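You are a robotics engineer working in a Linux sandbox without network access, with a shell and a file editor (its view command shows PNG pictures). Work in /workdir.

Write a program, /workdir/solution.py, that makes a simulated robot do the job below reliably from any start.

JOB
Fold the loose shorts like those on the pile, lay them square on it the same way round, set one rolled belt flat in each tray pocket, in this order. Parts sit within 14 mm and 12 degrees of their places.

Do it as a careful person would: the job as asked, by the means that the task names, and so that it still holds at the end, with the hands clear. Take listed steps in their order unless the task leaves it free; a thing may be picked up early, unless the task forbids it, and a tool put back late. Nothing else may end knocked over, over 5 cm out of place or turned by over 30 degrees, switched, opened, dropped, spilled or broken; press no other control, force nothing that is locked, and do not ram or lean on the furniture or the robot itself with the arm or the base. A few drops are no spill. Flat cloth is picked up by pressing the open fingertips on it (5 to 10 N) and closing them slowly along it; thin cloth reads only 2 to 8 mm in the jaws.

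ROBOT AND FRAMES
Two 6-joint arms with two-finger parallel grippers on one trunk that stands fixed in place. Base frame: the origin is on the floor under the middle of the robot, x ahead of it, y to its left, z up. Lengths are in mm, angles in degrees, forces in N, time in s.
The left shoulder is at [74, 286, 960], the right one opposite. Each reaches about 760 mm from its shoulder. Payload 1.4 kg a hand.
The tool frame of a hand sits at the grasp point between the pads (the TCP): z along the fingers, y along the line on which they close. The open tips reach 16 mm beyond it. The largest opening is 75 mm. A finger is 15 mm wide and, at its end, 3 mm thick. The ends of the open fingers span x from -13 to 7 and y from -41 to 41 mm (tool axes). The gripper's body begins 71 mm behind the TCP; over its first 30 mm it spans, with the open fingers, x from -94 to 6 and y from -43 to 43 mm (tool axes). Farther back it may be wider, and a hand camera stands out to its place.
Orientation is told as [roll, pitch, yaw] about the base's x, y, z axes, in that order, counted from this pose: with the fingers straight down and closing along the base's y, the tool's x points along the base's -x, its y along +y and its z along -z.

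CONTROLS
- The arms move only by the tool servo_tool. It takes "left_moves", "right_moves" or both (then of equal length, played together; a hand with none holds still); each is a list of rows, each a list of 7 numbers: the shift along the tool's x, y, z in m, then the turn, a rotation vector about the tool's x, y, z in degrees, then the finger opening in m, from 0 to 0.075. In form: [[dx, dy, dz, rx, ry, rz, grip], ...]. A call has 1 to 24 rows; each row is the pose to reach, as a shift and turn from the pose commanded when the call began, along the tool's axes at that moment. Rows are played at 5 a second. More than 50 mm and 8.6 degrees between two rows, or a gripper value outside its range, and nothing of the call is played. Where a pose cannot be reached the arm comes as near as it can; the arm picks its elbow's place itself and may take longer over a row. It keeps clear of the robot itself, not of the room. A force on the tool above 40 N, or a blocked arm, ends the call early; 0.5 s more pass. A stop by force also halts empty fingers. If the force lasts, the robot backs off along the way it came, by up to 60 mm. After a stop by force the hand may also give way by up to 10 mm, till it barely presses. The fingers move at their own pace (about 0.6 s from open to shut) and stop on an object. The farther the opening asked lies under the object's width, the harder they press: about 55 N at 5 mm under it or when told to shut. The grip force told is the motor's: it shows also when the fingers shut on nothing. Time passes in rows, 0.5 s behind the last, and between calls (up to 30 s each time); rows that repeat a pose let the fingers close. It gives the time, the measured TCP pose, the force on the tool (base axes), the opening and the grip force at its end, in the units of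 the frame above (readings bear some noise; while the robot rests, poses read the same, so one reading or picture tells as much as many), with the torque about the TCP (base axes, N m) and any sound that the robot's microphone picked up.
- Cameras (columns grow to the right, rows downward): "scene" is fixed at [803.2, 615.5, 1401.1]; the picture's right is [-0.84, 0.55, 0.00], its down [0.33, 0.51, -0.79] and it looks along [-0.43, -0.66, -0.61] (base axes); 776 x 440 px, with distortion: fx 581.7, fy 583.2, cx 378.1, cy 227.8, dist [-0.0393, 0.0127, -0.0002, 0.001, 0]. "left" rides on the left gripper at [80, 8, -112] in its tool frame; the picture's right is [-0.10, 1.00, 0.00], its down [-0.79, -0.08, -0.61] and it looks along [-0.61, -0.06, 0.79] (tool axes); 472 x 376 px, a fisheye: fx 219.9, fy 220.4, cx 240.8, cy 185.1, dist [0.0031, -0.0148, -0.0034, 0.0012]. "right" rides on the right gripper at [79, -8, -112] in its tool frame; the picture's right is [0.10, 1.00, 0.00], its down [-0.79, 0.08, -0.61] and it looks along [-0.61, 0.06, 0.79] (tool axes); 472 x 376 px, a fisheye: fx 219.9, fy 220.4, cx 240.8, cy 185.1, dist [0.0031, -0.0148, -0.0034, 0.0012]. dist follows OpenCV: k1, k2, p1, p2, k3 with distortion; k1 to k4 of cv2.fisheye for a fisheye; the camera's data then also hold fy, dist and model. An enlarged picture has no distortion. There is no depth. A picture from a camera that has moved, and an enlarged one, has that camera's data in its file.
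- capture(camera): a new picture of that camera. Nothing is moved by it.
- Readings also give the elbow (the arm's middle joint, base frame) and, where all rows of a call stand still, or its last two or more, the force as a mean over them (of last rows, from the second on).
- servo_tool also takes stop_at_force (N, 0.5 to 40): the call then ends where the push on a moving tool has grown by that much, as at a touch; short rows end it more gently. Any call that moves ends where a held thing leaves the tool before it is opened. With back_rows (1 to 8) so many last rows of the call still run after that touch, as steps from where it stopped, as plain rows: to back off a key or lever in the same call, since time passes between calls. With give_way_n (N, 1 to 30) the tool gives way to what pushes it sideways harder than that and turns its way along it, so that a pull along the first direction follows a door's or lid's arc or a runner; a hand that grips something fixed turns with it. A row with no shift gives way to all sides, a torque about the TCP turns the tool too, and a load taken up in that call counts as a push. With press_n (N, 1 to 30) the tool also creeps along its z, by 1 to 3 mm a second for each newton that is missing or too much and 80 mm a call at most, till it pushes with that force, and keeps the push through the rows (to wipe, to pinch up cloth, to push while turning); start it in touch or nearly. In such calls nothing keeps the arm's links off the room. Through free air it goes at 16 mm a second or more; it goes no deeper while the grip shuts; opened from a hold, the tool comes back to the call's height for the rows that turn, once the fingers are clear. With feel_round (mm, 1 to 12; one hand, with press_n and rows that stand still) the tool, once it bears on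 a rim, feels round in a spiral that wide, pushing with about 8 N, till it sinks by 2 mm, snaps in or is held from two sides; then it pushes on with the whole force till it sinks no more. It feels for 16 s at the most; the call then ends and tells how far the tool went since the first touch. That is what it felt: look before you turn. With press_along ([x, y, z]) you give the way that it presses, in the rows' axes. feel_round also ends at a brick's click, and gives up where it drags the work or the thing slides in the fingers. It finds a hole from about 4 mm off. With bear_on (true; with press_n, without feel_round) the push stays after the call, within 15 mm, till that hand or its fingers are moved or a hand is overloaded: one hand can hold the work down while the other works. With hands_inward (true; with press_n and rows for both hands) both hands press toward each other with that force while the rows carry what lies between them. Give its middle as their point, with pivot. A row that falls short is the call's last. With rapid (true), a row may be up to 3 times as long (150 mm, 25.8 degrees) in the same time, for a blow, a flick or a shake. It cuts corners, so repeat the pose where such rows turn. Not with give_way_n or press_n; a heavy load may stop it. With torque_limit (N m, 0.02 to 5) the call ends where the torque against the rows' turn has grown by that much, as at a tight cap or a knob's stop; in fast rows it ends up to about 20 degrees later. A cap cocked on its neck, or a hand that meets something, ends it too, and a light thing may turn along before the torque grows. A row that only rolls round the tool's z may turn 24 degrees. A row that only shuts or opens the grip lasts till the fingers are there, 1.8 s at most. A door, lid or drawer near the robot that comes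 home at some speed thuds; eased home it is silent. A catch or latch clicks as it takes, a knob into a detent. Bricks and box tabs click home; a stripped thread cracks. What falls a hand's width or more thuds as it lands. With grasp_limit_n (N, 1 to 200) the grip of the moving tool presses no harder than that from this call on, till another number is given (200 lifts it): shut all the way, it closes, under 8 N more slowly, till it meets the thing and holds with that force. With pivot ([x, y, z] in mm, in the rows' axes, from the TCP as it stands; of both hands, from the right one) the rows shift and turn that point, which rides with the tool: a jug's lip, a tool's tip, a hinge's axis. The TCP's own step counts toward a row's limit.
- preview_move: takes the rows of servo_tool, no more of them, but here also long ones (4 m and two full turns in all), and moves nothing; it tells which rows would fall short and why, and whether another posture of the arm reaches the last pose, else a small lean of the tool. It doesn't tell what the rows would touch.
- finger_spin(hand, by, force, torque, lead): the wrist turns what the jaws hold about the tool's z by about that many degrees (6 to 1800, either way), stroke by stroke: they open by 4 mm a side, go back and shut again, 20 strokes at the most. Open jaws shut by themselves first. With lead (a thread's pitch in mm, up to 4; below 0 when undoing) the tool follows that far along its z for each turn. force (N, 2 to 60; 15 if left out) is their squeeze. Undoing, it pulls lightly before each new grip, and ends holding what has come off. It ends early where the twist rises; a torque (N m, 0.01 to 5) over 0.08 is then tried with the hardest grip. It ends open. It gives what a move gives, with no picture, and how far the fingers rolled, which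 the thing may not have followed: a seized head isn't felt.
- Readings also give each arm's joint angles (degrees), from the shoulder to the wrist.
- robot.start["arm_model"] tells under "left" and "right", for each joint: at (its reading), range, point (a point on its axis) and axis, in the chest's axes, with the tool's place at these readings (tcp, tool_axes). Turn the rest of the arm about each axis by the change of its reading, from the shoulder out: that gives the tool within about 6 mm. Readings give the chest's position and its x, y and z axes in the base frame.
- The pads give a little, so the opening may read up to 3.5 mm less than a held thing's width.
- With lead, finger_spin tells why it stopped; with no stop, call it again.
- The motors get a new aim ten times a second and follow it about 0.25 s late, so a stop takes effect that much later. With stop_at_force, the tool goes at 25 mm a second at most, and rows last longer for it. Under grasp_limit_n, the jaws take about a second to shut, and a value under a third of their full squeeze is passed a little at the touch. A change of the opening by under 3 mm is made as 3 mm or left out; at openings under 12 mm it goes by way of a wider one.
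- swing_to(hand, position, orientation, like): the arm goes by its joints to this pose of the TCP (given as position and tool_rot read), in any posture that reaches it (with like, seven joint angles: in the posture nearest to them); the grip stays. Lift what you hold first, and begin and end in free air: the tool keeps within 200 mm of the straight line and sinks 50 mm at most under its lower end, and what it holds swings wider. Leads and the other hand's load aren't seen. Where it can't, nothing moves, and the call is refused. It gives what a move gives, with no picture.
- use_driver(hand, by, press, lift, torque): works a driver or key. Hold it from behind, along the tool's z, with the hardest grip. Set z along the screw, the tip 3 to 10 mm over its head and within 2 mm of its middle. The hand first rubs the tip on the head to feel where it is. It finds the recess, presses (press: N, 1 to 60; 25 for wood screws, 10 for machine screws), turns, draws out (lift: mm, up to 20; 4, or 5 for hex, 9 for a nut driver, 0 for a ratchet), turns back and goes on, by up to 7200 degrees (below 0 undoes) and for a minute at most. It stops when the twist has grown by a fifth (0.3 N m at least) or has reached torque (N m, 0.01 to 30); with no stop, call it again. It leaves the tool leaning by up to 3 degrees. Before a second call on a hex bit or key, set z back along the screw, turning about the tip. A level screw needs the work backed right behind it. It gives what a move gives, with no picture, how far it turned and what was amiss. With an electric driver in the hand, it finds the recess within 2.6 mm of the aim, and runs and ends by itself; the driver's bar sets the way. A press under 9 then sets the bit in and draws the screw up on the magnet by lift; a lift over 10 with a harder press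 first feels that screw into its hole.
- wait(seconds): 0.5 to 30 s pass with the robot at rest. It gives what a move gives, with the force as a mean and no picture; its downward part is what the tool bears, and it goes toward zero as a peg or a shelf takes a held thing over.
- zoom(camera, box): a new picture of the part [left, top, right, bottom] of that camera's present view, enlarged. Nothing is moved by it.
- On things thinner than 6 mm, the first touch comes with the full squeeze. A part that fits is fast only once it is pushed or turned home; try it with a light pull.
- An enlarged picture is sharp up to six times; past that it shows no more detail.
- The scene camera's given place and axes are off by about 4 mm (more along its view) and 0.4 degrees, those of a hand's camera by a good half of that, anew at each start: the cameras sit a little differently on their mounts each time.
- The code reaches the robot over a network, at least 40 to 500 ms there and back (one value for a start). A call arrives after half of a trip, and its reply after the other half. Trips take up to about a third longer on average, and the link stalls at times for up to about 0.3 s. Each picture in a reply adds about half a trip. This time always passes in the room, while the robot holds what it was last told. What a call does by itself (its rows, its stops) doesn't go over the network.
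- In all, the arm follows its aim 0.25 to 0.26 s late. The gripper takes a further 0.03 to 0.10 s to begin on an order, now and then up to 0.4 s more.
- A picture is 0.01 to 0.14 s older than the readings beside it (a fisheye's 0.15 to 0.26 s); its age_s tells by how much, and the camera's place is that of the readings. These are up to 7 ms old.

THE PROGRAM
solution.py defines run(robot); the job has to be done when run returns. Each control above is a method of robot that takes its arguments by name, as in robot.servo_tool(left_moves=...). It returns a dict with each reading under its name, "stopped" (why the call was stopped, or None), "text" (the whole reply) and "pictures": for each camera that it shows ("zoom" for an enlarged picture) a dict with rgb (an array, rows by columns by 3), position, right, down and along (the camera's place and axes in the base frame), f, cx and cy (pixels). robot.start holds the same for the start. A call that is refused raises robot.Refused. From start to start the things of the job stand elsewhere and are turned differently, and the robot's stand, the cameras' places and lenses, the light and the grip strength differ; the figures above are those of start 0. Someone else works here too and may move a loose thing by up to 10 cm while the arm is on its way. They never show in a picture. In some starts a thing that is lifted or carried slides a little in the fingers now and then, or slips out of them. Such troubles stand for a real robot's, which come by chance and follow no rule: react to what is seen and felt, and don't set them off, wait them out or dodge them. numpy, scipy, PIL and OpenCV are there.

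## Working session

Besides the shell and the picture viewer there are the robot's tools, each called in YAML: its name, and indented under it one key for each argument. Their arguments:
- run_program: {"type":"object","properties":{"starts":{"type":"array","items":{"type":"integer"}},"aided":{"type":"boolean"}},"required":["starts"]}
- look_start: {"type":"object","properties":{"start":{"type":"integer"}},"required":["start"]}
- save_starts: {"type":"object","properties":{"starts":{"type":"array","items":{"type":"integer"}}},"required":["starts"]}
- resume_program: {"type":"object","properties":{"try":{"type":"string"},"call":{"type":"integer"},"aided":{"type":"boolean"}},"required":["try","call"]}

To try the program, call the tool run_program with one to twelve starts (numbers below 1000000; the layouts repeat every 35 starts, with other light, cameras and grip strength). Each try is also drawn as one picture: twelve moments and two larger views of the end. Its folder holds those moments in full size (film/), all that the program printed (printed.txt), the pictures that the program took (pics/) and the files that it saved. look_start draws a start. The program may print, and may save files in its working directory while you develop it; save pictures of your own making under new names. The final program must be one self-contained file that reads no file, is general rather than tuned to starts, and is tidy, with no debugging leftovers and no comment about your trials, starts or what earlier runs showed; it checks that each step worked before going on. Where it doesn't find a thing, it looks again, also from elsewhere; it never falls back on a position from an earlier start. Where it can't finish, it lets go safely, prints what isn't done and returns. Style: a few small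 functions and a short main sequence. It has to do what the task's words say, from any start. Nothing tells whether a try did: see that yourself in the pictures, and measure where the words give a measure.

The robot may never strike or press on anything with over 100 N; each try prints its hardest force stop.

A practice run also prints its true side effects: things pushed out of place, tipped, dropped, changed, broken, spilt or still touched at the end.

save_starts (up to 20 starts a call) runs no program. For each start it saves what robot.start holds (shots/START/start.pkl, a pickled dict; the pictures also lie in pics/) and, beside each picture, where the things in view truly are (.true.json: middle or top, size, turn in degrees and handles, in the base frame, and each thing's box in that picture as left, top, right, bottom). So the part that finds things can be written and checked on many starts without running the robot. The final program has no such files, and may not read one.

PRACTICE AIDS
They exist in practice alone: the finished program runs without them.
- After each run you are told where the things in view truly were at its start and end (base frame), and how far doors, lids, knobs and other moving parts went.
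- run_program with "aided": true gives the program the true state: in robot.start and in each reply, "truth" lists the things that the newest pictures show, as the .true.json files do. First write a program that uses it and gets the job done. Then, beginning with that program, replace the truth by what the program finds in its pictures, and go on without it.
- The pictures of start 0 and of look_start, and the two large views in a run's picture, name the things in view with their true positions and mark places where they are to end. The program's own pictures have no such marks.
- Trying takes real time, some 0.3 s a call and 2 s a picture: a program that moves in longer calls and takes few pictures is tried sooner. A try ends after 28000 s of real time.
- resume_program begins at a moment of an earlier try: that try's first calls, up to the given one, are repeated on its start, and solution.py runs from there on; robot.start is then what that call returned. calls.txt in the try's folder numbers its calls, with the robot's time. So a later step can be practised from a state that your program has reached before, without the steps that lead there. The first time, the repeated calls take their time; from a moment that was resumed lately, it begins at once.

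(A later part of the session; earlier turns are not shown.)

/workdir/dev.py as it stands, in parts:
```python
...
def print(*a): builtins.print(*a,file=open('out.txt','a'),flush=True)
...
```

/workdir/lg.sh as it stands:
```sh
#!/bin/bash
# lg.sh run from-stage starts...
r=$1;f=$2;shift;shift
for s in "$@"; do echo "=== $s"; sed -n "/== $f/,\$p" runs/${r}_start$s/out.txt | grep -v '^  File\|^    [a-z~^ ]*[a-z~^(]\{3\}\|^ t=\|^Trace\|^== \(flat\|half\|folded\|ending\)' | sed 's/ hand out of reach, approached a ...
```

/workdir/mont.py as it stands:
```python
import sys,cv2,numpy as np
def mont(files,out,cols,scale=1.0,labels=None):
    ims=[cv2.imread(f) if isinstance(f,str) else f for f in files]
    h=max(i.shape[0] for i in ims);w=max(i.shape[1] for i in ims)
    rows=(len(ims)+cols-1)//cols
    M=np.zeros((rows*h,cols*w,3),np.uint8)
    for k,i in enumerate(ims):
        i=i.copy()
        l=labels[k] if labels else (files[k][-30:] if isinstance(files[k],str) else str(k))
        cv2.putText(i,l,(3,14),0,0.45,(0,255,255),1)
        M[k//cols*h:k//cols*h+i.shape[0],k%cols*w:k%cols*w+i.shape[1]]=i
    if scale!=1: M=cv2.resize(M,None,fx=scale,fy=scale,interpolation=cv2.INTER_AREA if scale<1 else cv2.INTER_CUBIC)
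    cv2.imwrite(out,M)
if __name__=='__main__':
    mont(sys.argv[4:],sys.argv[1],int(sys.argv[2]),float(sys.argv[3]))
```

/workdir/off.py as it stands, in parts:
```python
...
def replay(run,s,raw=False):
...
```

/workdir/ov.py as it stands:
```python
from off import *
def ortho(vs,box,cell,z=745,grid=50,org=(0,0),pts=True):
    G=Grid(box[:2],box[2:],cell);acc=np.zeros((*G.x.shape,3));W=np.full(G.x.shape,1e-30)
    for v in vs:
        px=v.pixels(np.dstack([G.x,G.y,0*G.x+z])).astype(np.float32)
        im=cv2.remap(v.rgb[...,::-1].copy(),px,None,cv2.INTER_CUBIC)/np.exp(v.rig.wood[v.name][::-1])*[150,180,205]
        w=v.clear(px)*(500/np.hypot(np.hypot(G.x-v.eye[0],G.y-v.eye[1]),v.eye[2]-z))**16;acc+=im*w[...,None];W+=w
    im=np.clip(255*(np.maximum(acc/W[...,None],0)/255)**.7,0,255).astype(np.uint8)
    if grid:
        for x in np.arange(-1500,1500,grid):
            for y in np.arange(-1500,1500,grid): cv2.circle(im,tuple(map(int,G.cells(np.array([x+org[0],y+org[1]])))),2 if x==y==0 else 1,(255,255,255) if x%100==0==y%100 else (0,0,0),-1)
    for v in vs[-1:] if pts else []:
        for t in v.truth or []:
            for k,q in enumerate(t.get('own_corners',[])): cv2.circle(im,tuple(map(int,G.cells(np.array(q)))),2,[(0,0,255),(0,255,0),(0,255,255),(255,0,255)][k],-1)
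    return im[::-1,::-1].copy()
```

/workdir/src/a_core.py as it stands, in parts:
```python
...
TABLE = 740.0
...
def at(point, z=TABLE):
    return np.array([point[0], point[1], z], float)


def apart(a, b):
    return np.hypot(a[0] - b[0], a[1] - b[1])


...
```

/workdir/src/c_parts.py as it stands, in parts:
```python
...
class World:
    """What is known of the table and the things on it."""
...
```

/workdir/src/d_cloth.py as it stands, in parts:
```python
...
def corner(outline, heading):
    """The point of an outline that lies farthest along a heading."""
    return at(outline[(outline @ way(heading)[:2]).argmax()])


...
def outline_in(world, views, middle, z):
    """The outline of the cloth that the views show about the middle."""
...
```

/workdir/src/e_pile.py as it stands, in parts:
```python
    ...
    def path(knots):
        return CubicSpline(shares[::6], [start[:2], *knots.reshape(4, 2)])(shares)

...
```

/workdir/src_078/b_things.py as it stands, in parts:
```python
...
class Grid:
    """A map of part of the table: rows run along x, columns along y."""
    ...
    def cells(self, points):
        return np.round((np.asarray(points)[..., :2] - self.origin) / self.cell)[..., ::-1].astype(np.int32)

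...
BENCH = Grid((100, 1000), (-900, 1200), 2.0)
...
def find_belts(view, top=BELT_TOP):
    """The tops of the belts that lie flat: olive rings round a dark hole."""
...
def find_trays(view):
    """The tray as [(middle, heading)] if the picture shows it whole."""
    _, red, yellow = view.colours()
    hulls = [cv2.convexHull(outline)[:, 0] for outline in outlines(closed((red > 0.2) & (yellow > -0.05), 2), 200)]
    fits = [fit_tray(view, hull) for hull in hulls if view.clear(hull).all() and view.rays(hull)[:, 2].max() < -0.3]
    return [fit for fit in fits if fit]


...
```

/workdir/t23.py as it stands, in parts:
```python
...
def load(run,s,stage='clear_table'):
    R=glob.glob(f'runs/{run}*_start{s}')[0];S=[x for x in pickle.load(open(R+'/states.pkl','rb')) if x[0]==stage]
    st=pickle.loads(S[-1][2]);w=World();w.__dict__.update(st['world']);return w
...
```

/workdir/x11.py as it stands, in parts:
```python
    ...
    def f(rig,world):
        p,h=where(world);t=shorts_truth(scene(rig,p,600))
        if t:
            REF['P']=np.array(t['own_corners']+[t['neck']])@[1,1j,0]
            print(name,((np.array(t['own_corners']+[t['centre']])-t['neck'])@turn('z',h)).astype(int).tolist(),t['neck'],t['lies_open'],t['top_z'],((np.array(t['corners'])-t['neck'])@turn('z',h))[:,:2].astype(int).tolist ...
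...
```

```bash
cd /workdir; W=220 ./lg.sh 088 survey 74 | head -120; cat pv.py hv.py
```

```text
=== 74
== survey t 0 real 1
== find_cloth t 80.0 real 150
== clear_table t 108.0 real 182
   !! 249.1  stopped in row 1 (right hand): the force on the tool passed its limit at 40 N (the readings are from after the stop) []
== hang_up t 257.3 real 391
285 pinch ( left [568. 504.] R 36) -> True w 2.4 29.9
== draw_out t 290.7 real 682
== catch_corner t 298.0 real 781
315 pinch ( right [381.2  30.5] R 36) -> True w 2.4 2.7
== lay_out t 315.2 real 1034
flat [[-431, 251, 2], [-460, -249, 16], [-7, -171, 4], [10, 193, 7], [-226, 15, 3]] [725.0, 156.0, 742.0] 0.91 778.0 [[10, 193], [-446, 261], [-461, -261], [-4, -179]]
== take_spine t 332.4 real 1243
348 find_spine ( ) -> ([696.  162.2] [341. 170.] 0.2)
374 pinch ( right [341. 170.] R 75) -> True w 0.0 2.2
389 pinch ( right [341. 163.] R 72) -> True w 0.0 3.2
407 pinch ( left [696.  162.2] R 65) -> True w 4.9 3.2
== fold_along t 407.1 real 1835
half [[-475, -224, -16], [-480, -211, 4], [-16, -169, -11], [-46, -123, -16], [-237, -101, -9]] [690.0, 388.0, 757.0] 0.46 779.0 [[2, 0], [-438, 32], [-475, -236], [-13, -176]]
== take_middle t 427.8 real 2106
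     sc {rows: 5, hold: 1, push: 3} l e=[ 0.7  2.9 -0.2] F=[-1.9 -1.4  4.1] T=-0.8 r e=[-3.8 -3.9 -3.9] F=[-2.6 -0.7  4.4] T=0.7
     sc {rows: 8, hold: 1} l e=[ 3.2  6.2 -2.6] F=[1.4 4.7 2. ] T=-2.0 r e=[-0.1 -3.9 -0.6] F=[-2.3 -1.2  1.3] T=-3.3
451 scoop ( {left:([460.4 342.5 742. ] R) right:([510.3  86.1 739. ] R)} 45 28) -> True w 3.7 3.6
left_behind False 3.6
== fold_across t 453.9 real 2233
folded [[-27, -273, -6], [-91, -266, -12], [9, -172, 7], [-17, -158, -11], [-135, -133, -1]] [623.0, 290.0, 754.0] 0.31 781.0 [[2, 0], [-260, -24], [-248, -285], [-32, -283]]
== take_packet t 468.6 real 2410
480 lie_of (..) -> ([494.5 842.8] 4.7 [271.4 305.4])
489 lie_of (..) -> ([494.4 143.7] 2.1 [275.6 293.9])
     sc {rows: 5, hold: 1, push: 3} l e=[-13.   2.  -3.] F=[-10.6   3.5  19.3] T=0.0
   !! 498.2  stopped in row 5 (left hand): the force on the tool passed its limit at 46 N (the readings are from after the stop) []
     sc {rows: 8, hold: 1} l e=[0. 0. 0.] F=[-0.7  0.1  4.1] T=0.0
   !! 499.5  stopped in row 4 (left hand): the force on the tool passed its limit at 52 N (the readings are from after the stop) []
     sc {rows: 3, hold: 1} l e=[0. 0. 0.] F=[ 0.6 -0.6  2.2] T=0.0
     sc {rows: 3, hold: 1} l e=[-0.3  0.2  1.3] F=[-1.9  0.8 -1.8] T=0.0
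504 scoop ( {left:([355.8 240.7 743. ] R)} 70 8) -> True w 3.2 0.0
== tow t 504.0 real 2518
turn expected -54.8 seen -62.8 rigid -60.2 [629.6 613.9 810. ]
turn expected -24.5 seen -30.5 rigid -31.8 [596.  773.8 810. ]
turn expected -16.6 seen -8.6 rigid -10.6 [530.5 864.6 810. ]
turn expected 11.3 seen 9.3 rigid 13.1 [409.2 865.7 810. ]
== leave_packet t 531.1 real 2783
531 lie_of (..) -> ([494.5 842.8] 4.7 [271.4 305.4])
546 lie_of (..) -> ([490.4 826.7] 2.7 [281.6 328.9])
RESULT centre [-15, 4, 19] corners [[130, 123, 18], [-127, 132, 21], [-142, -127, 14], [63, -167, -7]] own [[70, -157, -2], [25, -174, 10], [111, -44, 46], [114, -47, 26]] neck [130, 123, 18] 816.0 0.31 [494.0, 837.0, 76
== fill_tray t 549.9 real 2812
   !! 566.2  stopped in row 1 (right hand): the force on the tool passed its limit at 40 N (the readings are from after the stop) []
   !! 611.2  stopped in row 3 (right hand): the held thing left the tool []
   !! 615.6 swing_to stopped (right hand): the force on the tool passed its limit at 40 N (the readings are from after the stop) [stopped (right hand): the force on the tool passed its limit at 40 N (the readings are fro
   !! 634.1  stopped in row 1 (right hand): the force on the tool passed its limit at 40 N (the readings are from after the stop) []
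<run_path>.Trouble: the tray could not be moved

# pv.py run start first [cols] [scale]: logged pictures in order
from off import *
run=sys.argv[1];ims=[];lab=[]
for s in map(int,sys.argv[2].split(',')):
    rig,V=replay(run,s);sel=sys.argv[3]
    W=[V[int(i)] for i in sel.split(',')] if sel[-1].isdigit() else [v for v in V if any(t in v.name+':'+v.e['tag'] for t in sel.split(','))]
    for v in W:
        im=(255*(v.rgb[...,::-1]/255.)**.75).astype(np.uint8).copy()
        for t in v.truth or []:
            for k,q in enumerate(t.get('own_corners',[])): cv2.circle(im,tuple(map(int,v.pixels(q))),4,[(0,0,255),(0,255,0),(0,255,255),(255,0,255)][k],-1)
        k=min(560/im.shape[1],380/im.shape[0]);ims.append(cv2.resize(im,None,fx=k,fy=k,interpolation=cv2.INTER_AREA));lab.append(f'{s} {V.index(v)} {v.e["tag"]}')
mont(ims,'v/a.png',int(sys.argv[4]) if len(sys.argv)>4 else 3,float(sys.argv[5]) if len(sys.argv)>5 else .8,lab)
# hv.py run starts: ortho views of flat and halved shorts
from ov import *
ims=[];lab=[]
for s in map(int,sys.argv[2].split(',')):
    rig,V=replay(sys.argv[1],s);O=[v for v in V if 'sight_shorts' in v.e['tag']]
    for k in range(0,len(O),2)[:int(sys.argv[3]) if len(sys.argv)>3 else 2]:
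        y=(O[k].eye[1]+O[k+1].eye[1])/2;ims.append(ortho(O[k:k+2],(190,760,y-310,y+310),1.5,746,50,(500,y)));lab.append(f'{s} {k}')
mont(ims,'v/a.png',4,1,lab)
```

```bash
cd /workdir; W=220 ./lg.sh 088 survey 41 | head -80; ls runs/088_start41 runs/088_start41/film
```

```text
=== 41
== survey t 0 real 1
== find_cloth t 93.5 real 153
== clear_table t 124.9 real 189
== hang_up t 267.6 real 390
301 pinch ( left [497.4 473.1] R 36) -> True w 3.2 30.2
== draw_out t 306.6 real 745
== catch_corner t 314.2 real 853
338 pinch ( right [329.2  77.7] R 36) -> True w 3.2 2.4
== lay_out t 337.6 real 1235
flat [[-206, -158, 0], [-11, -416, 30], [29, -105, -1], [182, 73, 5], [37, -173, 9]] [525.0, 295.0, 742.0] 0.53 796.0 [[192, 72], [-214, -148], [15, -425], [189, -330]]
== take_spine t 356.3 real 1495
375 find_spine ( ) -> ([392.7  83.6] [727.5 132.6] -170.2)
   !! 389.7  stopped in row 7 (right hand): the arm was blocked []
391 pinch ( right [727.5 132.6] R 75) -> False w 0.0 74.8
   !! 397.2  None [right: row 18 (row 18: joint 6 at its end (1 is at the shoulder); short by 3.0 mm and 2.0 degrees)]
   !! 410.4  stopped in row 7 (right hand): the arm was blocked []
412 pinch ( right [726.3 139.5] R 72) -> False w 0.0 72.1
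   !! 428.3  stopped in row 7 (right hand): the arm was blocked []
430 pinch ( right [726.3 139.5] R 72) -> False w 0.0 72.4
   !! 445.9  stopped in row 7 (right hand): the arm was blocked []
448 pinch ( right [726.3 139.5] R 72) -> False w 0.0 72.1
<run_path>.Trouble: the inseams could not be pinched

runs/088_start41:
calls.txt
film
film.png
log.pkl
out.txt
pics
printed.txt
solution.py
states.pkl

runs/088_start41/film:
00_0s.png
01_13s.png
02_39s.png
03_65s.png
04_89s.png
05_129s.png
06_161s.png
07_201s.png
08_255s.png
09_317s.png
10_397s.png
11_449s.png
```

```bash
cd /workdir; python3 pv.py 088 41 find_tab,find_loose,see,find_spine,sight_shorts 3 0.9
```

```text
(no output)
```

View /workdir/v/a.png

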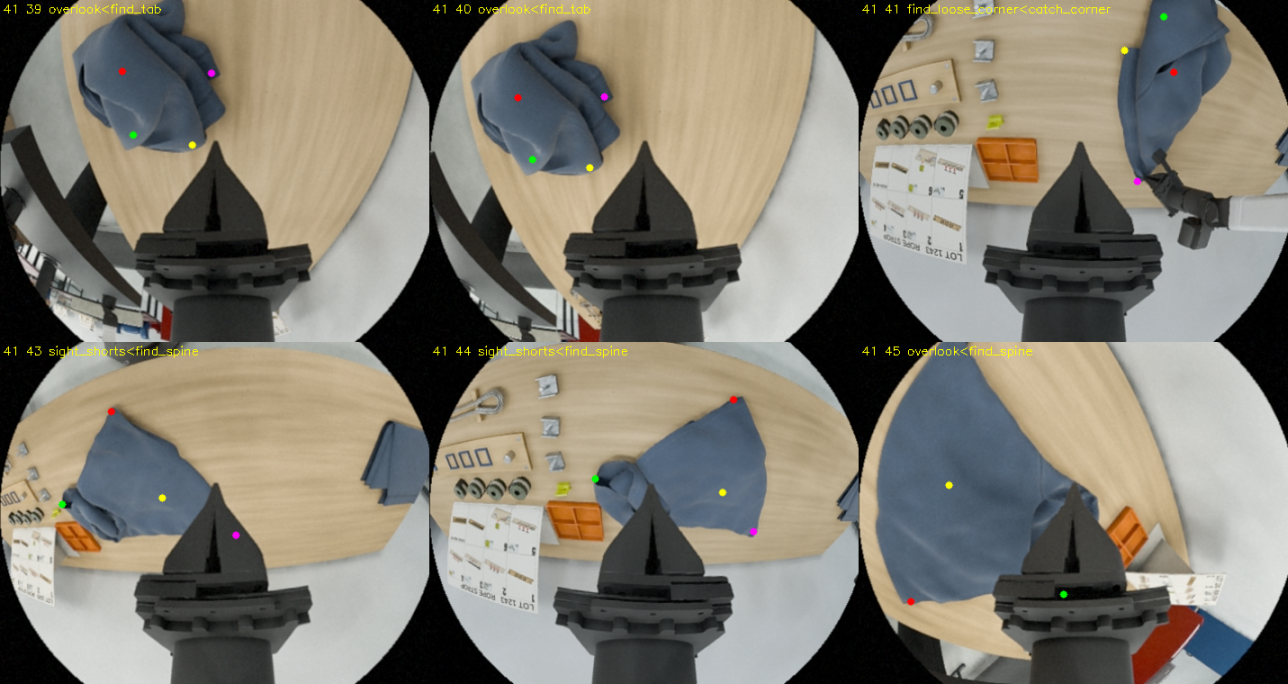

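```bash
cd /workdir; cat off.py ov.py | head -80; ls runs | awk -F_ '{print $1}' | uniq -c | tail -30 | tr '\n' ' '
```

```text
# offline helpers
import glob,pickle,json,sys,numpy as np,cv2
from mont import mont
np.set_printoptions(precision=2,suppress=True,linewidth=200)
exec(''.join(open(f).read()+'\n\n' for f in sorted(glob.glob('/workdir/src/[a-y]_*.py'))))
class Fake:
    class Refused(Exception): pass
    def __init__(s,start): s.start=start
def start(s):
    d=pickle.load(open(f'/workdir/shots/{s}/start.pkl','rb'));rig=Rig(Fake(d));V={}
    for h in (rig.left,rig.right,None):
        n=h.name if h else 'scene';V[n]=View(rig,h,d['pictures'][n]);rig.wood[n]=V[n].wood_colour()
    return rig,V
def entries(R):
    L=[];f=open(R+'/log.pkl','rb')
    while True:
        try: L.append(pickle.load(f))
        except Exception: return L
def replay(run,s,raw=False):
    R=glob.glob(f'/workdir/runs/{run}*_start{s}')[0];L=entries(R)
    d=pickle.load(open(f'/workdir/shots/{s%35}/start.pkl','rb'));rig=Rig(Fake(d));V=[]
    try:
        st=pickle.loads(pickle.load(open(R+'/states.pkl','rb'))[0][2])
        for h,dd in zip(rig.hands,st['hands']): h.__dict__.update(dd)
    except Exception as e: print(e)
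    for e in L:
        h={'left':rig.left,'right':rig.right,'scene':None}[e['cam']];e['pic']['rgb']=cv2.imdecode(e['pic']['rgb'],1)
        if not raw: rig.left.errors,rig.right.errors,rig.mounts,_=e['cal']
        rig.wood=e['cal'][3]
        if h: h.q,h.width=e['q'],e['opening']
        v=View(rig,h,e['pic']);v.truth=e['truth'];v.e=e;V.append(v)
    return rig,V
def truths(V,name): return np.array(list({tuple(t['centre']) for v in V for t in v.truth or [] if t['name']==name}))
def dry(hand,path,step=30):
    "worst shortfall, worst joint step and postures along a path of poses"
    pts=[(np.array(p,float),r,0,0) for p,r in path];q=hand.posture(*pts[0][:2]);worst=jump=0;qs=[q.astype(int).tolist()]
    for a,b in zip(pts,pts[1:]):
        n=int(np.ceil(max(1,np.linalg.norm(b[0]-a[0])/step,np.linalg.norm(twist(a[1].T@b[1]))/7.8)))
        for i in range(n):
            p,r,*_=between(a,b,(i+1)/n);q2=hand.solve(p,r,q);P=hand.forward(q2)[0]
            worst=max(worst,np.linalg.norm(P[:3,3]-p)+np.linalg.norm(twist(r@P[:3,:3].T)));jump=max(jump,abs(q2-q).max());q=q2
        qs.append(q.astype(int).tolist())
    return int(worst),int(jump),qs
from off import *
def ortho(vs,box,cell,z=745,grid=50,org=(0,0),pts=True):
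    G=Grid(box[:2],box[2:],cell);acc=np.zeros((*G.x.shape,3));W=np.full(G.x.shape,1e-30)
    for v in vs:
        px=v.pixels(np.dstack([G.x,G.y,0*G.x+z])).astype(np.float32)
        im=cv2.remap(v.rgb[...,::-1].copy(),px,None,cv2.INTER_CUBIC)/np.exp(v.rig.wood[v.name][::-1])*[150,180,205]
        w=v.clear(px)*(500/np.hypot(np.hypot(G.x-v.eye[0],G.y-v.eye[1]),v.eye[2]-z))**16;acc+=im*w[...,None];W+=w
    im=np.clip(255*(np.maximum(acc/W[...,None],0)/255)**.7,0,255).astype(np.uint8)
    if grid:
        for x in np.arange(-1500,1500,grid):
            for y in np.arange(-1500,1500,grid): cv2.circle(im,tuple(map(int,G.cells(np.array([x+org[0],y+org[1]])))),2 if x==y==0 else 1,(255,255,255) if x%100==0==y%100 else (0,0,0),-1)
    for v in vs[-1:] if pts else []:
        for t in v.truth or []:
            for k,q in enumerate(t.get('own_corners',[])): cv2.circle(im,tuple(map(int,G.cells(np.array(q)))),2,[(0,0,255),(0,255,0),(0,255,255),(255,0,255)][k],-1)
    return im[::-1,::-1].copy()
      6 059       6 060       6 061       6 062       6 063       6 064       1 065       1 066       2 067       1 068       1 069       1 070       1 071       1 072       1 073       1 074       6 075       3 076       6 077       6 078       1 079       1 080       1 081       1 082       1 083       1 084       6 085       6 086       1 087       6 088 
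```

```bash
cd /workdir; cat > t60.py <<'E'
from ov import *
ims=[];lab=[]
for R in sorted(glob.glob('runs/0[678]*_start*')):
    run,s=R.split('/')[1].split('_start');s=int(s)
    if not __import__('os').path.exists(R+'/log.pkl'): continue
    try: rig,V=replay(run,s)
    except Exception as e: continue
    for v in V:
        if 'find_loose' in v.e['tag']:
            held=v.e['pose']['left'][0];w=World();w.pile=at((500,2000));w.pile_area=np.zeros(BENCH.x.shape,bool)
            o=outline_in(w,[v],held-[300,0,0],TABLE+5);tip=corner(o[np.linalg.norm(o-held[:2],axis=1)<385],-115)
            T=[t for t in v.truth or [] if 'own_corners' in t]
            c=np.array(T[0]['own_corners']) if T else None
            if c is None: continue
            k=2 if np.linalg.norm(c[3]-held)<60 else 3
            im=ortho([v],(250,760,held[1]-230,held[1]+150),2,745,50,(500,held[1]))
            G=Grid((250,760),(held[1]-230,held[1]+150),2);p=G.cells(tip);cv2.circle(im,(int(im.shape[1]-1-p[0]),int(im.shape[0]-1-p[1])),6,(0,0,0),1)
            print(run,s,'tip',tip[:2].round(),'true',c[k].round(),'d',(tip-c[k])[:2].round(),'rel',(c[k]-held)[:2].round())
            ims.append(im);lab.append(f'{run} {s}')
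mont(ims[-32:],'v/a.png',8,1,lab[-32:])
E
python3 t60.py
```

```text
060 14 tip [424. 388.] true [576. 529. 742.] d [-152. -141.] rel [125. 466.]
060 14 tip [436. 382.] true [576. 529. 742.] d [-140. -147.] rel [125. 466.]
060 14 tip [432. 384.] true [576. 529. 742.] d [-144. -145.] rel [125. 467.]Traceback (most recent call last):
  File "/workdir/t60.py", line 11, in <module>
    o=outline_in(w,[v],held-[300,0,0],TABLE+5);tip=corner(o[np.linalg.norm(o-held[:2],axis=1)<385],-115)
  File "<string>", line 1067, in outline_in
off.Trouble: the shorts were lost from sight
```

View /workdir/v/a.png

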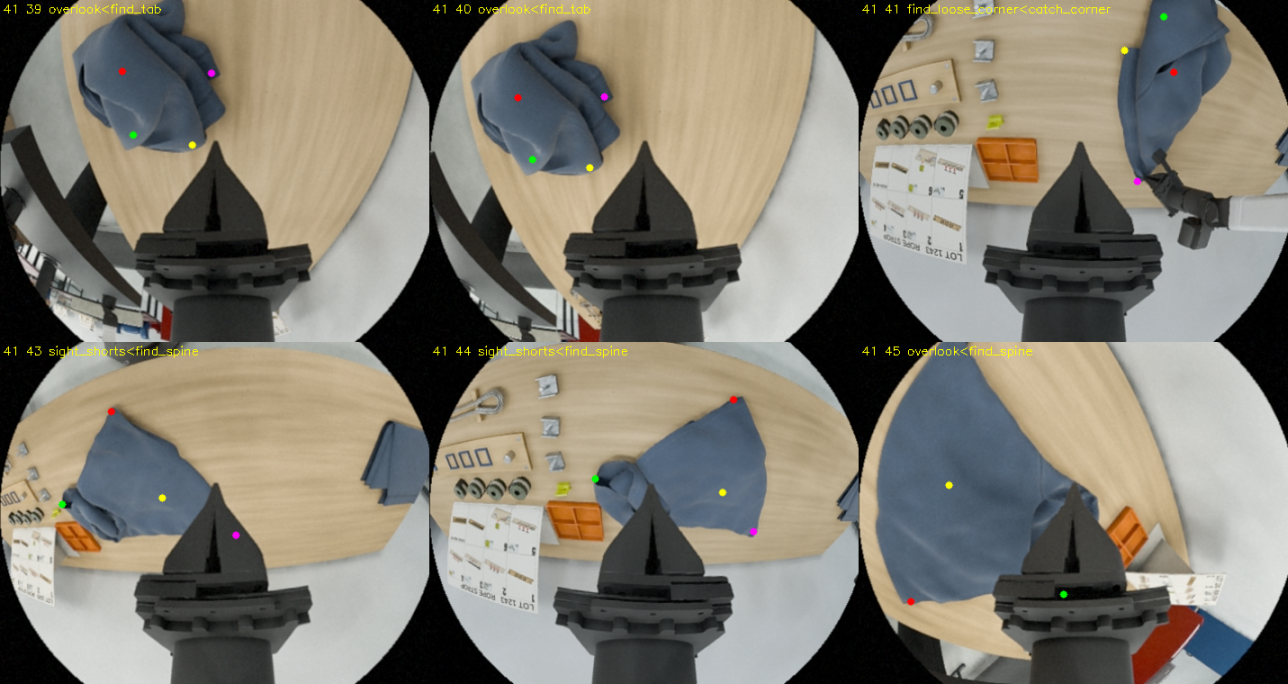

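```bash
cd /workdir; sed -i "s/runs\/0\[678\]\*_start\*/runs\/0[78]*_start*/" t60.py; python3 t60.py
```

```text
075 14 tip [384.  18.] true [386.  14. 756.] d [-2.  4.] rel [-316. -153.]
075 18 tip [382.   6.] true [390.   0. 761.] d [-8.  6.] rel [-310. -166.]
075 30 tip [402.  32.] true [399.  31. 759.] d [3. 1.] rel [-300. -137.]
075 5 tip [378. -30.] true [381. -37. 752.] d [-3.  7.] rel [-319. -133.]
075 9 tip [384.   4.] true [386.   2. 758.] d [-2.  2.] rel [-314. -163.]
077 13 tip [378.  40.] true [377.  34. 753.] d [1. 6.] rel [-318. -132.]
077 14 tip [384.  38.] true [384.  34. 769.] d [0. 4.] rel [-316. -133.]
077 18 tip [390.  28.] true [389.  24. 755.] d [1. 4.] rel [-312. -143.]
077 2 tip [388.  30.] true [391.  25. 748.] d [-3.  5.] rel [-309. -143.]
077 5 tip [378. -42.] true [382. -47. 759.] d [-4.  5.] rel [-316. -142.]
077 9 tip [384.   2.] true [390.   1. 764.] d [-6.  1.] rel [-309. -167.]
078 0 tip [380.  20.] true [383.  18. 765.] d [-3.  2.] rel [-315. -150.]
078 13 tip [384.  34.] true [385.  27. 758.] d [-1.  7.] rel [-312. -138.]
078 30 tip [398.  34.] true [396.  31. 756.] d [2. 3.] rel [-306. -136.]
078 5 tip [382. -24.] true [385. -30. 752.] d [-3.  6.] rel [-315. -126.]
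078 9 tip [386.  24.] true [384.  21. 750.] d [2. 3.] rel [-315. -148.]
085 0 tip [376.  22.] true [382.  18. 763.] d [-6.  4.] rel [-315. -148.]
085 14 tip [382.  18.] true [386.  18. 763.] d [-4.  0.] rel [-312. -149.]
085 18 tip [386.  24.] true [389.  17. 755.] d [-3.  7.] rel [-312. -149.]
085 2 tip [392.  16.] true [395.  11. 749.] d [-3.  5.] rel [-304. -157.]
085 4 tip [386.   8.] true [393.   2. 768.] d [-7.  6.] rel [-306. -163.]
085 5 tip [382. -48.] true [386. -51. 762.] d [-4.  3.] rel [-313. -150.]
086 12 tip [384.  -6.] true [392.  -8. 764.] d [-8.  2.] rel [-302. -175.]
086 27 tip [386.  16.] true [388.  14. 762.] d [-2.  2.] rel [-311. -152.]
086 31 tip [384.   6.] true [388.   5. 763.] d [-4.  1.] rel [-311. -161.]
086 39 tip [370.  44.] true [374.  34. 752.] d [-4. 10.] rel [-325. -133.]
086 39 tip [372.  44.] true [373.  35. 744.] d [-1.  9.] rel [-326. -133.]
086 40 tip [382. -62.] true [394. -61. 767.] d [-12.  -1.] rel [-304. -159.]
086 49 tip [382.  52.] true [381.  49. 752.] d [1. 3.] rel [-321. -118.]
088 36 tip [382.  26.] true [389.  22. 765.] d [-7.  4.] rel [-312. -147.]
088 38 tip [386.  20.] true [390.  15. 756.] d [-4.  5.] rel [-308. -152.]
088 41 tip [392.  36.] true [391.  34. 752.] d [1. 2.] rel [-310. -132.]
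088 56 tip [390. -10.] true [397. -11. 769.] d [-7.  1.] rel [-303. -178.]
088 69 tip [406.  44.] true [407.  38. 751.] d [-1.  6.] rel [-296. -129.]
088 74 tip [378.  18.] true [383.  11. 761.] d [-5.  7.] rel [-315. -156.]
```

View /workdir/v/a.png

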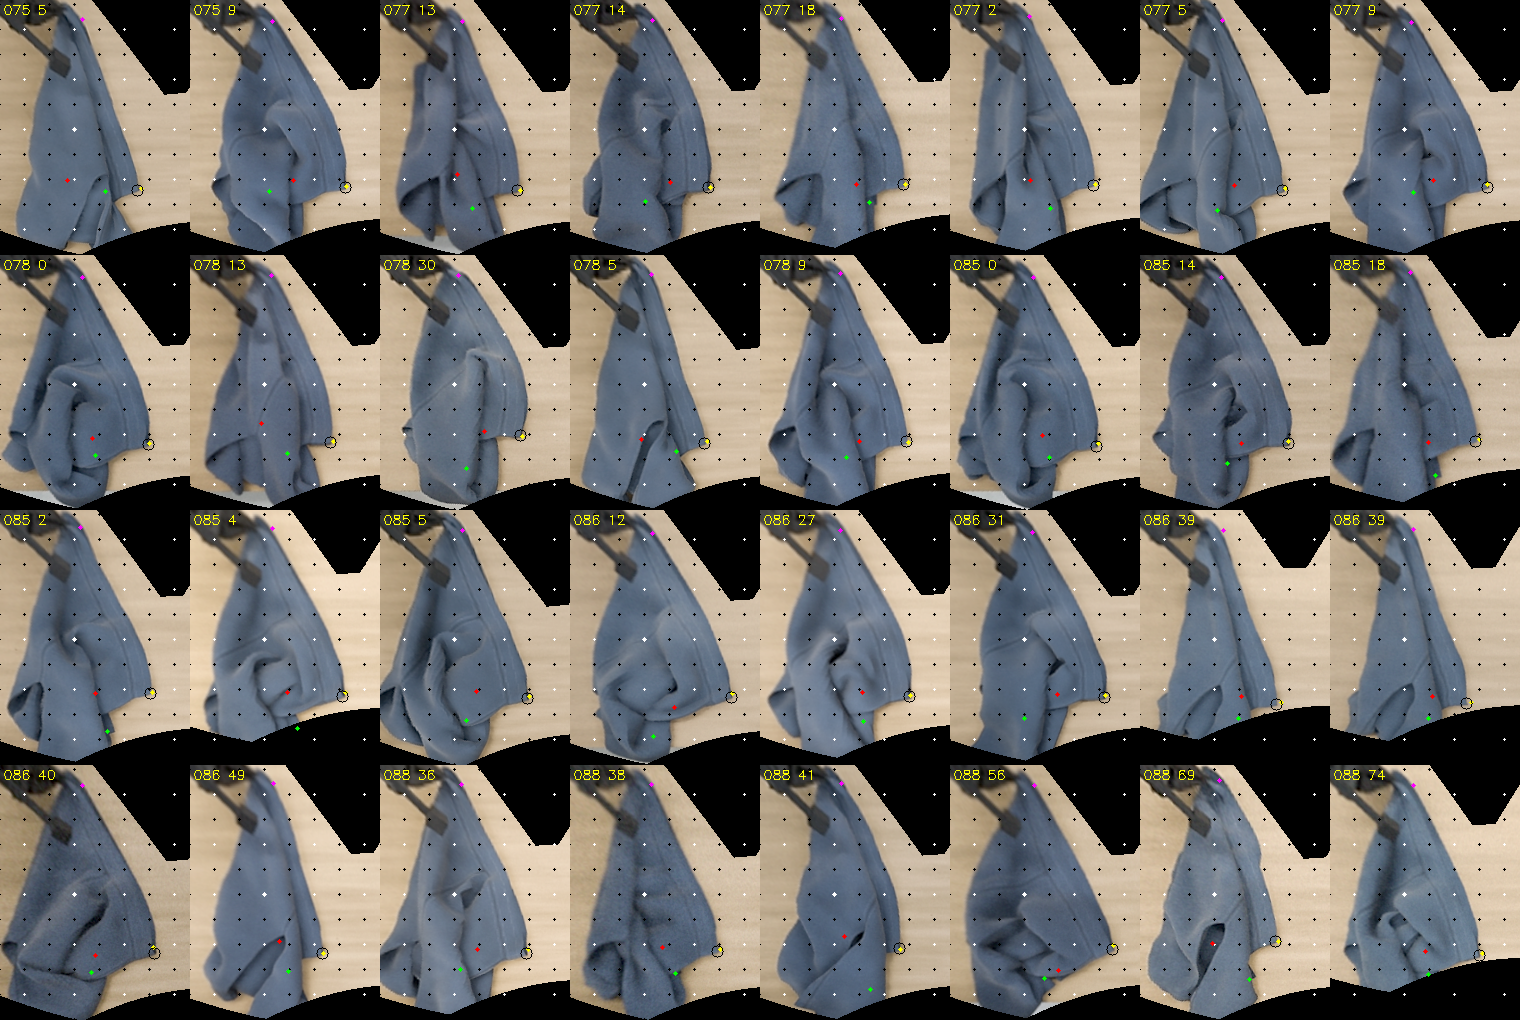

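```bash
cd /workdir; awk '$2>232 && $2<258' runs/088_start74/calls.txt | cut -c1-220; echo; awk '$2>549' runs/088_start74/calls.txt | cut -c1-160 | head -120; cat runs/088_start74/printed.txt | tail -20 | cut -c1-400
```

```text
191 232.2 s servo_tool
192 233.3 s wait
193 233.4 s capture
194 234.7 s servo_tool
195 235.8 s wait
196 235.9 s capture
197 238.7 s servo_tool
198 239.7 s servo_tool
199 240.7 s servo_tool
200 241.7 s servo_tool
201 243.1 s servo_tool
202 244.1 s servo_tool
203 245.4 s servo_tool
204 246.2 s servo_tool
205 247.5 s servo_tool
206 249.1 s servo_tool
207 250.6 s swing_to
208 252.8 s servo_tool
209 253.9 s wait
210 255.0 s wait
211 255.1 s capture
212 256.0 s servo_tool
213 257.3 s swing_to

403 549.9 s wait
404 550.0 s zoom
405 552.3 s servo_tool
406 553.4 s wait
407 553.5 s capture
408 555.8 s servo_tool
409 556.8 s servo_tool
410 557.8 s servo_tool
411 558.9 s servo_tool
412 560.3 s servo_tool
413 561.3 s servo_tool
414 562.5 s servo_tool
415 563.8 s servo_tool
416 565.1 s servo_tool
417 566.2 s servo_tool
418 567.8 s swing_to
419 570.0 s servo_tool
420 571.1 s wait
421 571.2 s capture
422 573.5 s servo_tool
423 574.5 s servo_tool
424 575.5 s servo_tool
425 577.0 s servo_tool
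426 578.0 s servo_tool
427 579.3 s servo_tool
428 580.2 s servo_tool
429 581.4 s servo_tool
430 582.2 s servo_tool
431 583.7 s swing_to
432 585.9 s servo_tool
433 587.0 s wait
434 587.1 s capture
435 589.4 s servo_tool
436 590.5 s servo_tool
437 591.5 s servo_tool
438 592.5 s servo_tool
439 593.9 s servo_tool
440 594.9 s servo_tool
441 596.2 s servo_tool
442 597.6 s servo_tool
443 598.8 s servo_tool
444 599.6 s servo_tool
445 601.0 s swing_to
446 603.3 s servo_tool
447 604.4 s wait
448 604.5 s capture
449 606.8 s servo_tool
450 607.8 s servo_tool
451 609.2 s servo_tool
452 610.2 s servo_tool
453 611.2 s servo_tool
454 612.5 s servo_tool
455 613.7 s servo_tool
456 614.7 s servo_tool
457 615.6 s swing_to
458 618.0 s servo_tool
459 620.2 s servo_tool
460 621.3 s wait
461 621.4 s capture
462 623.7 s servo_tool
463 624.7 s servo_tool
464 625.7 s servo_tool
465 626.8 s servo_tool
466 628.2 s servo_tool
467 629.2 s servo_tool
468 630.4 s servo_tool
469 631.2 s servo_tool
470 632.5 s servo_tool
471 634.1 s servo_tool
472 635.6 s swing_to
473 637.9 s servo_tool
474 639.0 s wait
475 639.0 s capture
476 641.3 s servo_tool
477 642.3 s servo_tool
478 643.3 s servo_tool
479 644.3 s servo_tool
480 645.8 s servo_tool
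481 646.8 s servo_tool
482 648.0 s servo_tool
483 648.8 s servo_tool
484 650.0 s servo_tool
485 650.8 s servo_tool
486 652.3 s swing_to
487 653.4 s wait
488 654.6 s wait
489 654.6 s capture
^^^^^^^
  File "solution.py", line 922, in move_tray
    raise Trouble('the tray could not be moved')
<run_path>.Trouble: the tray could not be moved
```

```bash
cd /workdir; python3 pv.py 088 74 search 4 0.65; python3 - <<'E'
from off import *
rig,V=replay('088',74)
for i,v in enumerate(V):
    if 'search' in v.e['tag']:
        print(i,v.e['t'],v.name,[ (t['name'],t['centre'],t.get('yaw')) for t in v.truth or [] if 'tray' in t['name']], v.q)
print(rig.right.errors)
st=pickle.load(open('runs/088_start74/states.pkl','rb'))
for s in st:
    if s[0] in('hang_up','fill_tray'):
        w=pickle.loads(s[2])['world'];print({k:w[k] for k in('belts','tray','home','edge','waist')})
E
```

```text
29 112.7 right [('orange tray', [530.0, 102.0, 751.0], -158.0)] [60.5 16.2 89.2 53.8 93.6  7.4]
30 133.3 right [('orange tray', [530.0, 102.0, 751.0], -158.0)] [-3.  24.5 78.7 56.3 92.8  2.3]
31 136.6 right [('orange tray', [530.0, 102.0, 751.0], -158.0)] [27.3 20.7 84.3 54.5 93.5  5.3]
32 154.5 right [('orange tray', [530.0, 102.0, 751.0], -158.0)] [-14.2  26.6  75.5  56.9  92.7   1.5]
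33 158.9 right [('orange tray', [530.0, 102.0, 751.0], -158.0)] [54.  39.3 55.7 64.1 93.6  6.5]
34 181.3 right [('orange tray', [530.0, 102.0, 751.0], -158.0)] [-24.7  35.   62.6  61.8  92.7   0.6]
35 186.7 right [('orange tray', [530.0, 102.0, 751.0], -158.0)] [66.5 36.2 68.  35.2 94.9  6.1]
36 207.1 right [('orange tray', [530.0, 102.0, 751.0], -158.0)] [-32.8  37.7  59.2  57.8  92.6   0.2]
37 211.9 right [('orange tray', [530.0, 102.0, 751.0], -158.0)] [45.7 20.1 72.2 47.2 95.3  6.2]
38 233.3 right [('orange tray', [678.0, -194.0, 751.0], 180.0)] [12.3 22.9 72.3 45.7 94.   3.9]
39 235.8 right [('orange tray', [678.0, -194.0, 751.0], 180.0)] [12.7 16.5 63.6 59.  94.1  4.1]
40 255.0 right [('orange tray', [678.0, -194.0, 751.0], 180.0)] [11.8 32.7 49.3 62.2 93.8  3.8]
64 553.4 right [('orange tray', [678.0, -194.0, 751.0], 180.0)] [12.1 19.9 72.9 46.5 94.1  3.8]
65 571.1 right [('orange tray', [678.0, -194.0, 751.0], 180.0)] [11.9 32.5 49.  61.9 93.9  3.7]
66 587.0 right [('orange tray', [678.0, -194.0, 751.0], 180.0)] [12.1 20.  71.6 47.6 94.   4. ]
67 604.4 right [('orange tray', [678.0, -194.0, 751.0], 180.0)] [11.9 29.  56.6 58.9 93.9  3.9]
68 621.3 right [('orange tray', [678.0, -197.0, 751.0], -179.0)] [12.1 20.6 71.5 46.5 94.3  3.8]
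69 639.0 right [('orange tray', [678.0, -197.0, 751.0], -179.0)] [11.7 32.  50.7 61.3 93.8  3.8]
[-0.04  0.59  0.11  9.55 -2.78 -1.75  0.    0.02  0.02 -0.02  0.42  0.08 39.1  -8.47 -9.36]
{'belts': [array([ 516.99, -496.64,  776.  ]), array([ 512.54, -326.71,  776.  ]), array([ 524.08, -577.23,  776.  ]), array([ 513.94, -412.  ,  776.  ])], 'tray': (array([ 682.56, -189.52,  751.  ]), np.float64(-0.36263643459451345)), 'home': (array([526.88, 103.69, 751.  ]), np.float64(22.44325931794353)), 'edge': np.float64(192.0), 'waist': array([702.75, 170.  , 740.  ])}
{'belts': [array([ 516.99, -496.64,  776.  ]), array([ 512.54, -326.71,  776.  ]), array([ 524.08, -577.23,  776.  ]), array([ 513.94, -412.  ,  776.  ])], 'tray': (array([ 682.56, -189.52,  751.  ]), np.float64(-0.36263643459451345)), 'home': (array([526.88, 103.69, 751.  ]), np.float64(22.44325931794353)), 'edge': np.float64(192.0), 'waist': array([702.75, 170.  , 740.  ])}
```

View /workdir/v/a.png

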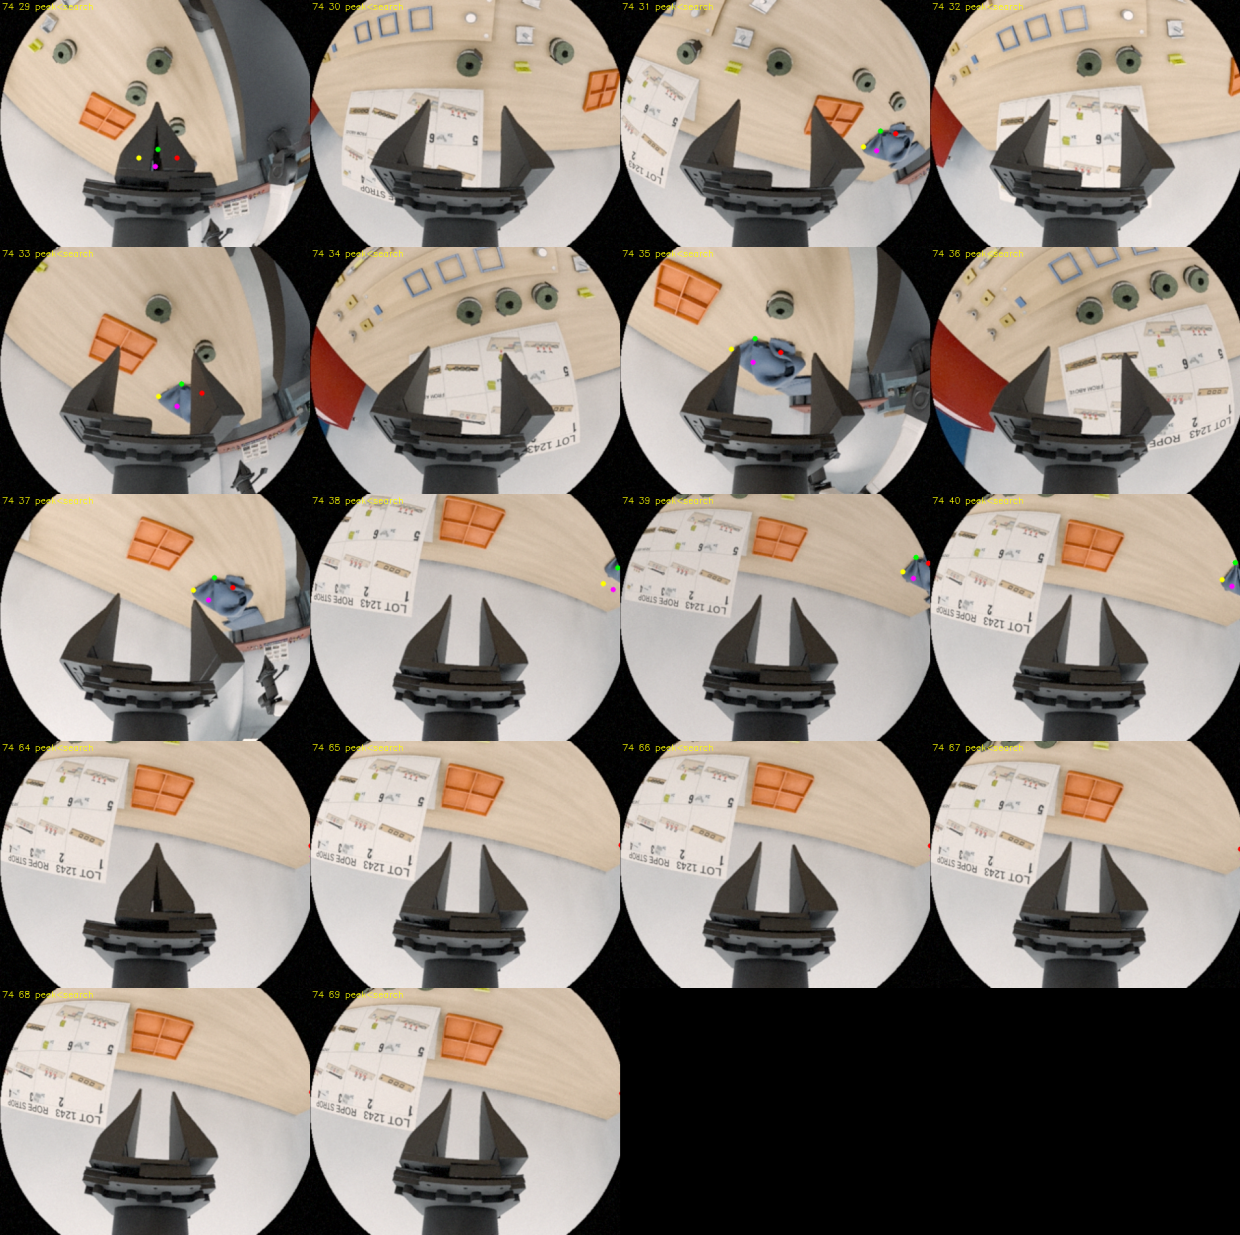

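```bash
cd /workdir; ls runs/088_start74/film; cat > t61.py <<'E'
from off import *
import scipy.optimize as so
def camfit(v):
    "pose error of the view's camera from the true belts and tray"
    T=[t for t in v.truth or [] if 'belt' in t['name']];B=find_belts(v);out=[]
    for b in B:
        t=min(T,key=lambda t:apart(t['centre'],b),default=None)
        if t and apart(t['centre'],b)<30: out.append((b-t['centre'])[:2].round(0).tolist())
    return out
for run,s in (('088',74),('086',39),('085',4),('088',41)):
    rig,V=replay(run,s)
    print(run,s,rig.right.errors,rig.left.errors)
    for i,v in enumerate(V):
        if 'search' in v.e['tag'] and v.hand:
            tr=[t for t in v.truth or [] if 'tray' in t['name']];f=find_trays(v)
            print(i,v.e['t'],v.eye.round(),v.q.round(),camfit(v),(f[0][0]-tr[0]['centre']).round(1) if f and tr else '')
    if s==39: break
E
python3 t61.py
```

```text
00_0s.png
01_23s.png
02_46s.png
03_79s.png
04_125s.png
05_158s.png
06_224s.png
07_277s.png
08_394s.png
09_547s.png
10_608s.png
11_655s.png
088 74 [-0.04  0.59  0.11  9.55 -2.78 -1.75  0.    0.02  0.02 -0.02  0.42  0.08 39.1  -8.47 -9.36] [ 0.08  0.11 -0.13  2.16  0.2  -2.43  0.    0.04 -0.01  0.06  0.04  0.23  8.67  0.16 -1.13]
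29 112.7 [ 219.  -87. 1042.] [60. 16. 89. 54. 94.  7.] [[-5.0, 4.0], [-2.0, -1.0], [-3.0, 1.0]] 
30 133.3 [ 386. -329. 1039.] [-3. 24. 79. 56. 93.  2.] [[1.0, -2.0], [1.0, 0.0]] 
31 136.6 [ 340. -184. 1038.] [27. 21. 84. 54. 94.  5.] [[-3.0, -0.0], [-2.0, 0.0], [-3.0, 6.0], [-3.0, 2.0]] 
32 154.5 [ 386. -389. 1039.] [-14.  27.  76.  57.  93.   2.] [[1.0, -3.0], [1.0, 0.0]] 
33 158.9 [ 298.  -29. 1037.] [54. 39. 56. 64. 94.  6.] [[-3.0, 1.0]] 
34 181.3 [ 394. -454. 1039.] [-25.  35.  63.  62.  93.   1.] [[4.0, -5.0], [4.0, -3.0], [4.0, -3.0]] 
35 186.7 [254.  49. 982.] [66. 36. 68. 35. 95.  6.] [[-4.0, 3.0]] 
36 207.1 [ 389. -507. 1026.] [-33.  38.  59.  58.  93.   0.] [[3.0, -5.0], [4.0, -6.0], [4.0, -2.0], [4.0, -5.0]] 
37 211.9 [ 323.  -78. 1070.] [46. 20. 72. 47. 95.  6.] [] [-3.3  2.5  0. ]
38 233.3 [ 423. -241. 1053.] [12. 23. 72. 46. 94.  4.] [] 
39 235.8 [ 384. -248. 1126.] [13. 16. 64. 59. 94.  4.] [] [0.1 2.4 0. ]
40 255.0 [ 439. -241. 1091.] [12. 33. 49. 62. 94.  4.] [] [4.6 4.5 0. ]
64 553.4 [ 414. -245. 1068.] [12. 20. 73. 46. 94.  4.] [] [-1.7  3.4  0. ]
65 571.1 [ 440. -240. 1093.] [12. 32. 49. 62. 94.  4.] [] [4.1 5.5 0. ]
66 587.0 [ 413. -244. 1072.] [12. 20. 72. 48. 94.  4.] [] [-11.5   2.    0. ]
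67 604.4 [ 429. -243. 1085.] [12. 29. 57. 59. 94.  4.] [] [1.6 4.4 0. ]
68 621.3 [ 418. -244. 1069.] [12. 21. 72. 46. 94.  4.] [] [-1.3  3.8  0. ]
69 639.0 [ 438. -242. 1089.] [12. 32. 51. 61. 94.  4.] [] [3.8 4.4 0. ]
086 39 [-0.03  0.38  0.16  9.3  -2.62 -1.71  0.    0.03  0.04  0.15  0.35  0.18 38.72 -8.41 -9.42] [ 0.1  -0.01  0.18  1.87  0.22 -2.66  0.    0.05  0.    0.09  0.01  0.21  8.63 -0.28  0.45]
29 123.6 [ 211.  -92. 1044.] [61. 16. 91. 53. 94.  8.] [[-6.0, 3.0], [-2.0, -0.0], [-4.0, 1.0]] 
30 143.6 [ 376. -333. 1044.] [-4. 24. 80. 56. 93.  2.] [[-2.0, -0.0], [-1.0, -2.0]] 
31 147.2 [ 333. -184. 1044.] [28. 21. 84. 55. 93.  5.] [[-5.0, -0.0], [-5.0, 5.0], [-3.0, -1.0], [-4.0, -0.0]] 
32 168.6 [ 378. -393. 1042.] [-16.  27.  75.  57.  93.   1.] [[-1.0, -1.0], [-1.0, -4.0]] 
33 173.4 [ 293.  -33. 1043.] [54. 39. 56. 64. 93.  6.] [[-2.0, 1.0]] 
34 194.3 [ 386. -456. 1044.] [-26.  35.  62.  62.  92.   1.] [[0.0, -3.0], [2.0, -3.0], [2.0, -6.0]] 
35 200.0 [248.  44. 984.] [67. 36. 69. 35. 95.  6.] [[-5.0, 2.0]] 
36 219.1 [247.  43. 984.] [67. 35. 69. 34. 95.  6.] [[-6.0, 2.0]] 
37 241.8 [ 377. -509. 1032.] [-34.  37.  60.  57.  92.   0.] [[1.0, -3.0], [1.0, -6.0], [-0.0, -5.0], [1.0, -7.0]] 
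38 247.2 [ 318.  -83. 1072.] [46. 20. 72. 47. 95.  6.] [] [-3.9  2.2  0. ]
39 268.2 [ 413. -243. 1065.] [12. 21. 72. 46. 94.  4.] [] [-39.9  -7.1   0. ]
40 284.1 [ 392. -249. 1095.] [12. 21. 67. 56. 94.  4.] [[-0.0, 6.0], [-1.0, 4.0]] [-2.5  3.4  0. ]
41 303.8 [ 431. -241. 1094.] [12. 33. 50. 62. 94.  4.] [] [2.4 4.3 0. ]
```

```bash
cd /workdir; python3 -c "
from PIL import Image
a=Image.open('runs/088_start74/film/10_608s.png');print(a.size)
b=Image.open('runs/088_start74/film/06_224s.png')
w,h=a.size;im=Image.new('RGB',(2*w,h));im.paste(a,(0,0));im.paste(b,(w,0));im.save('v/a.png')"
```

```text
(640, 400)
```

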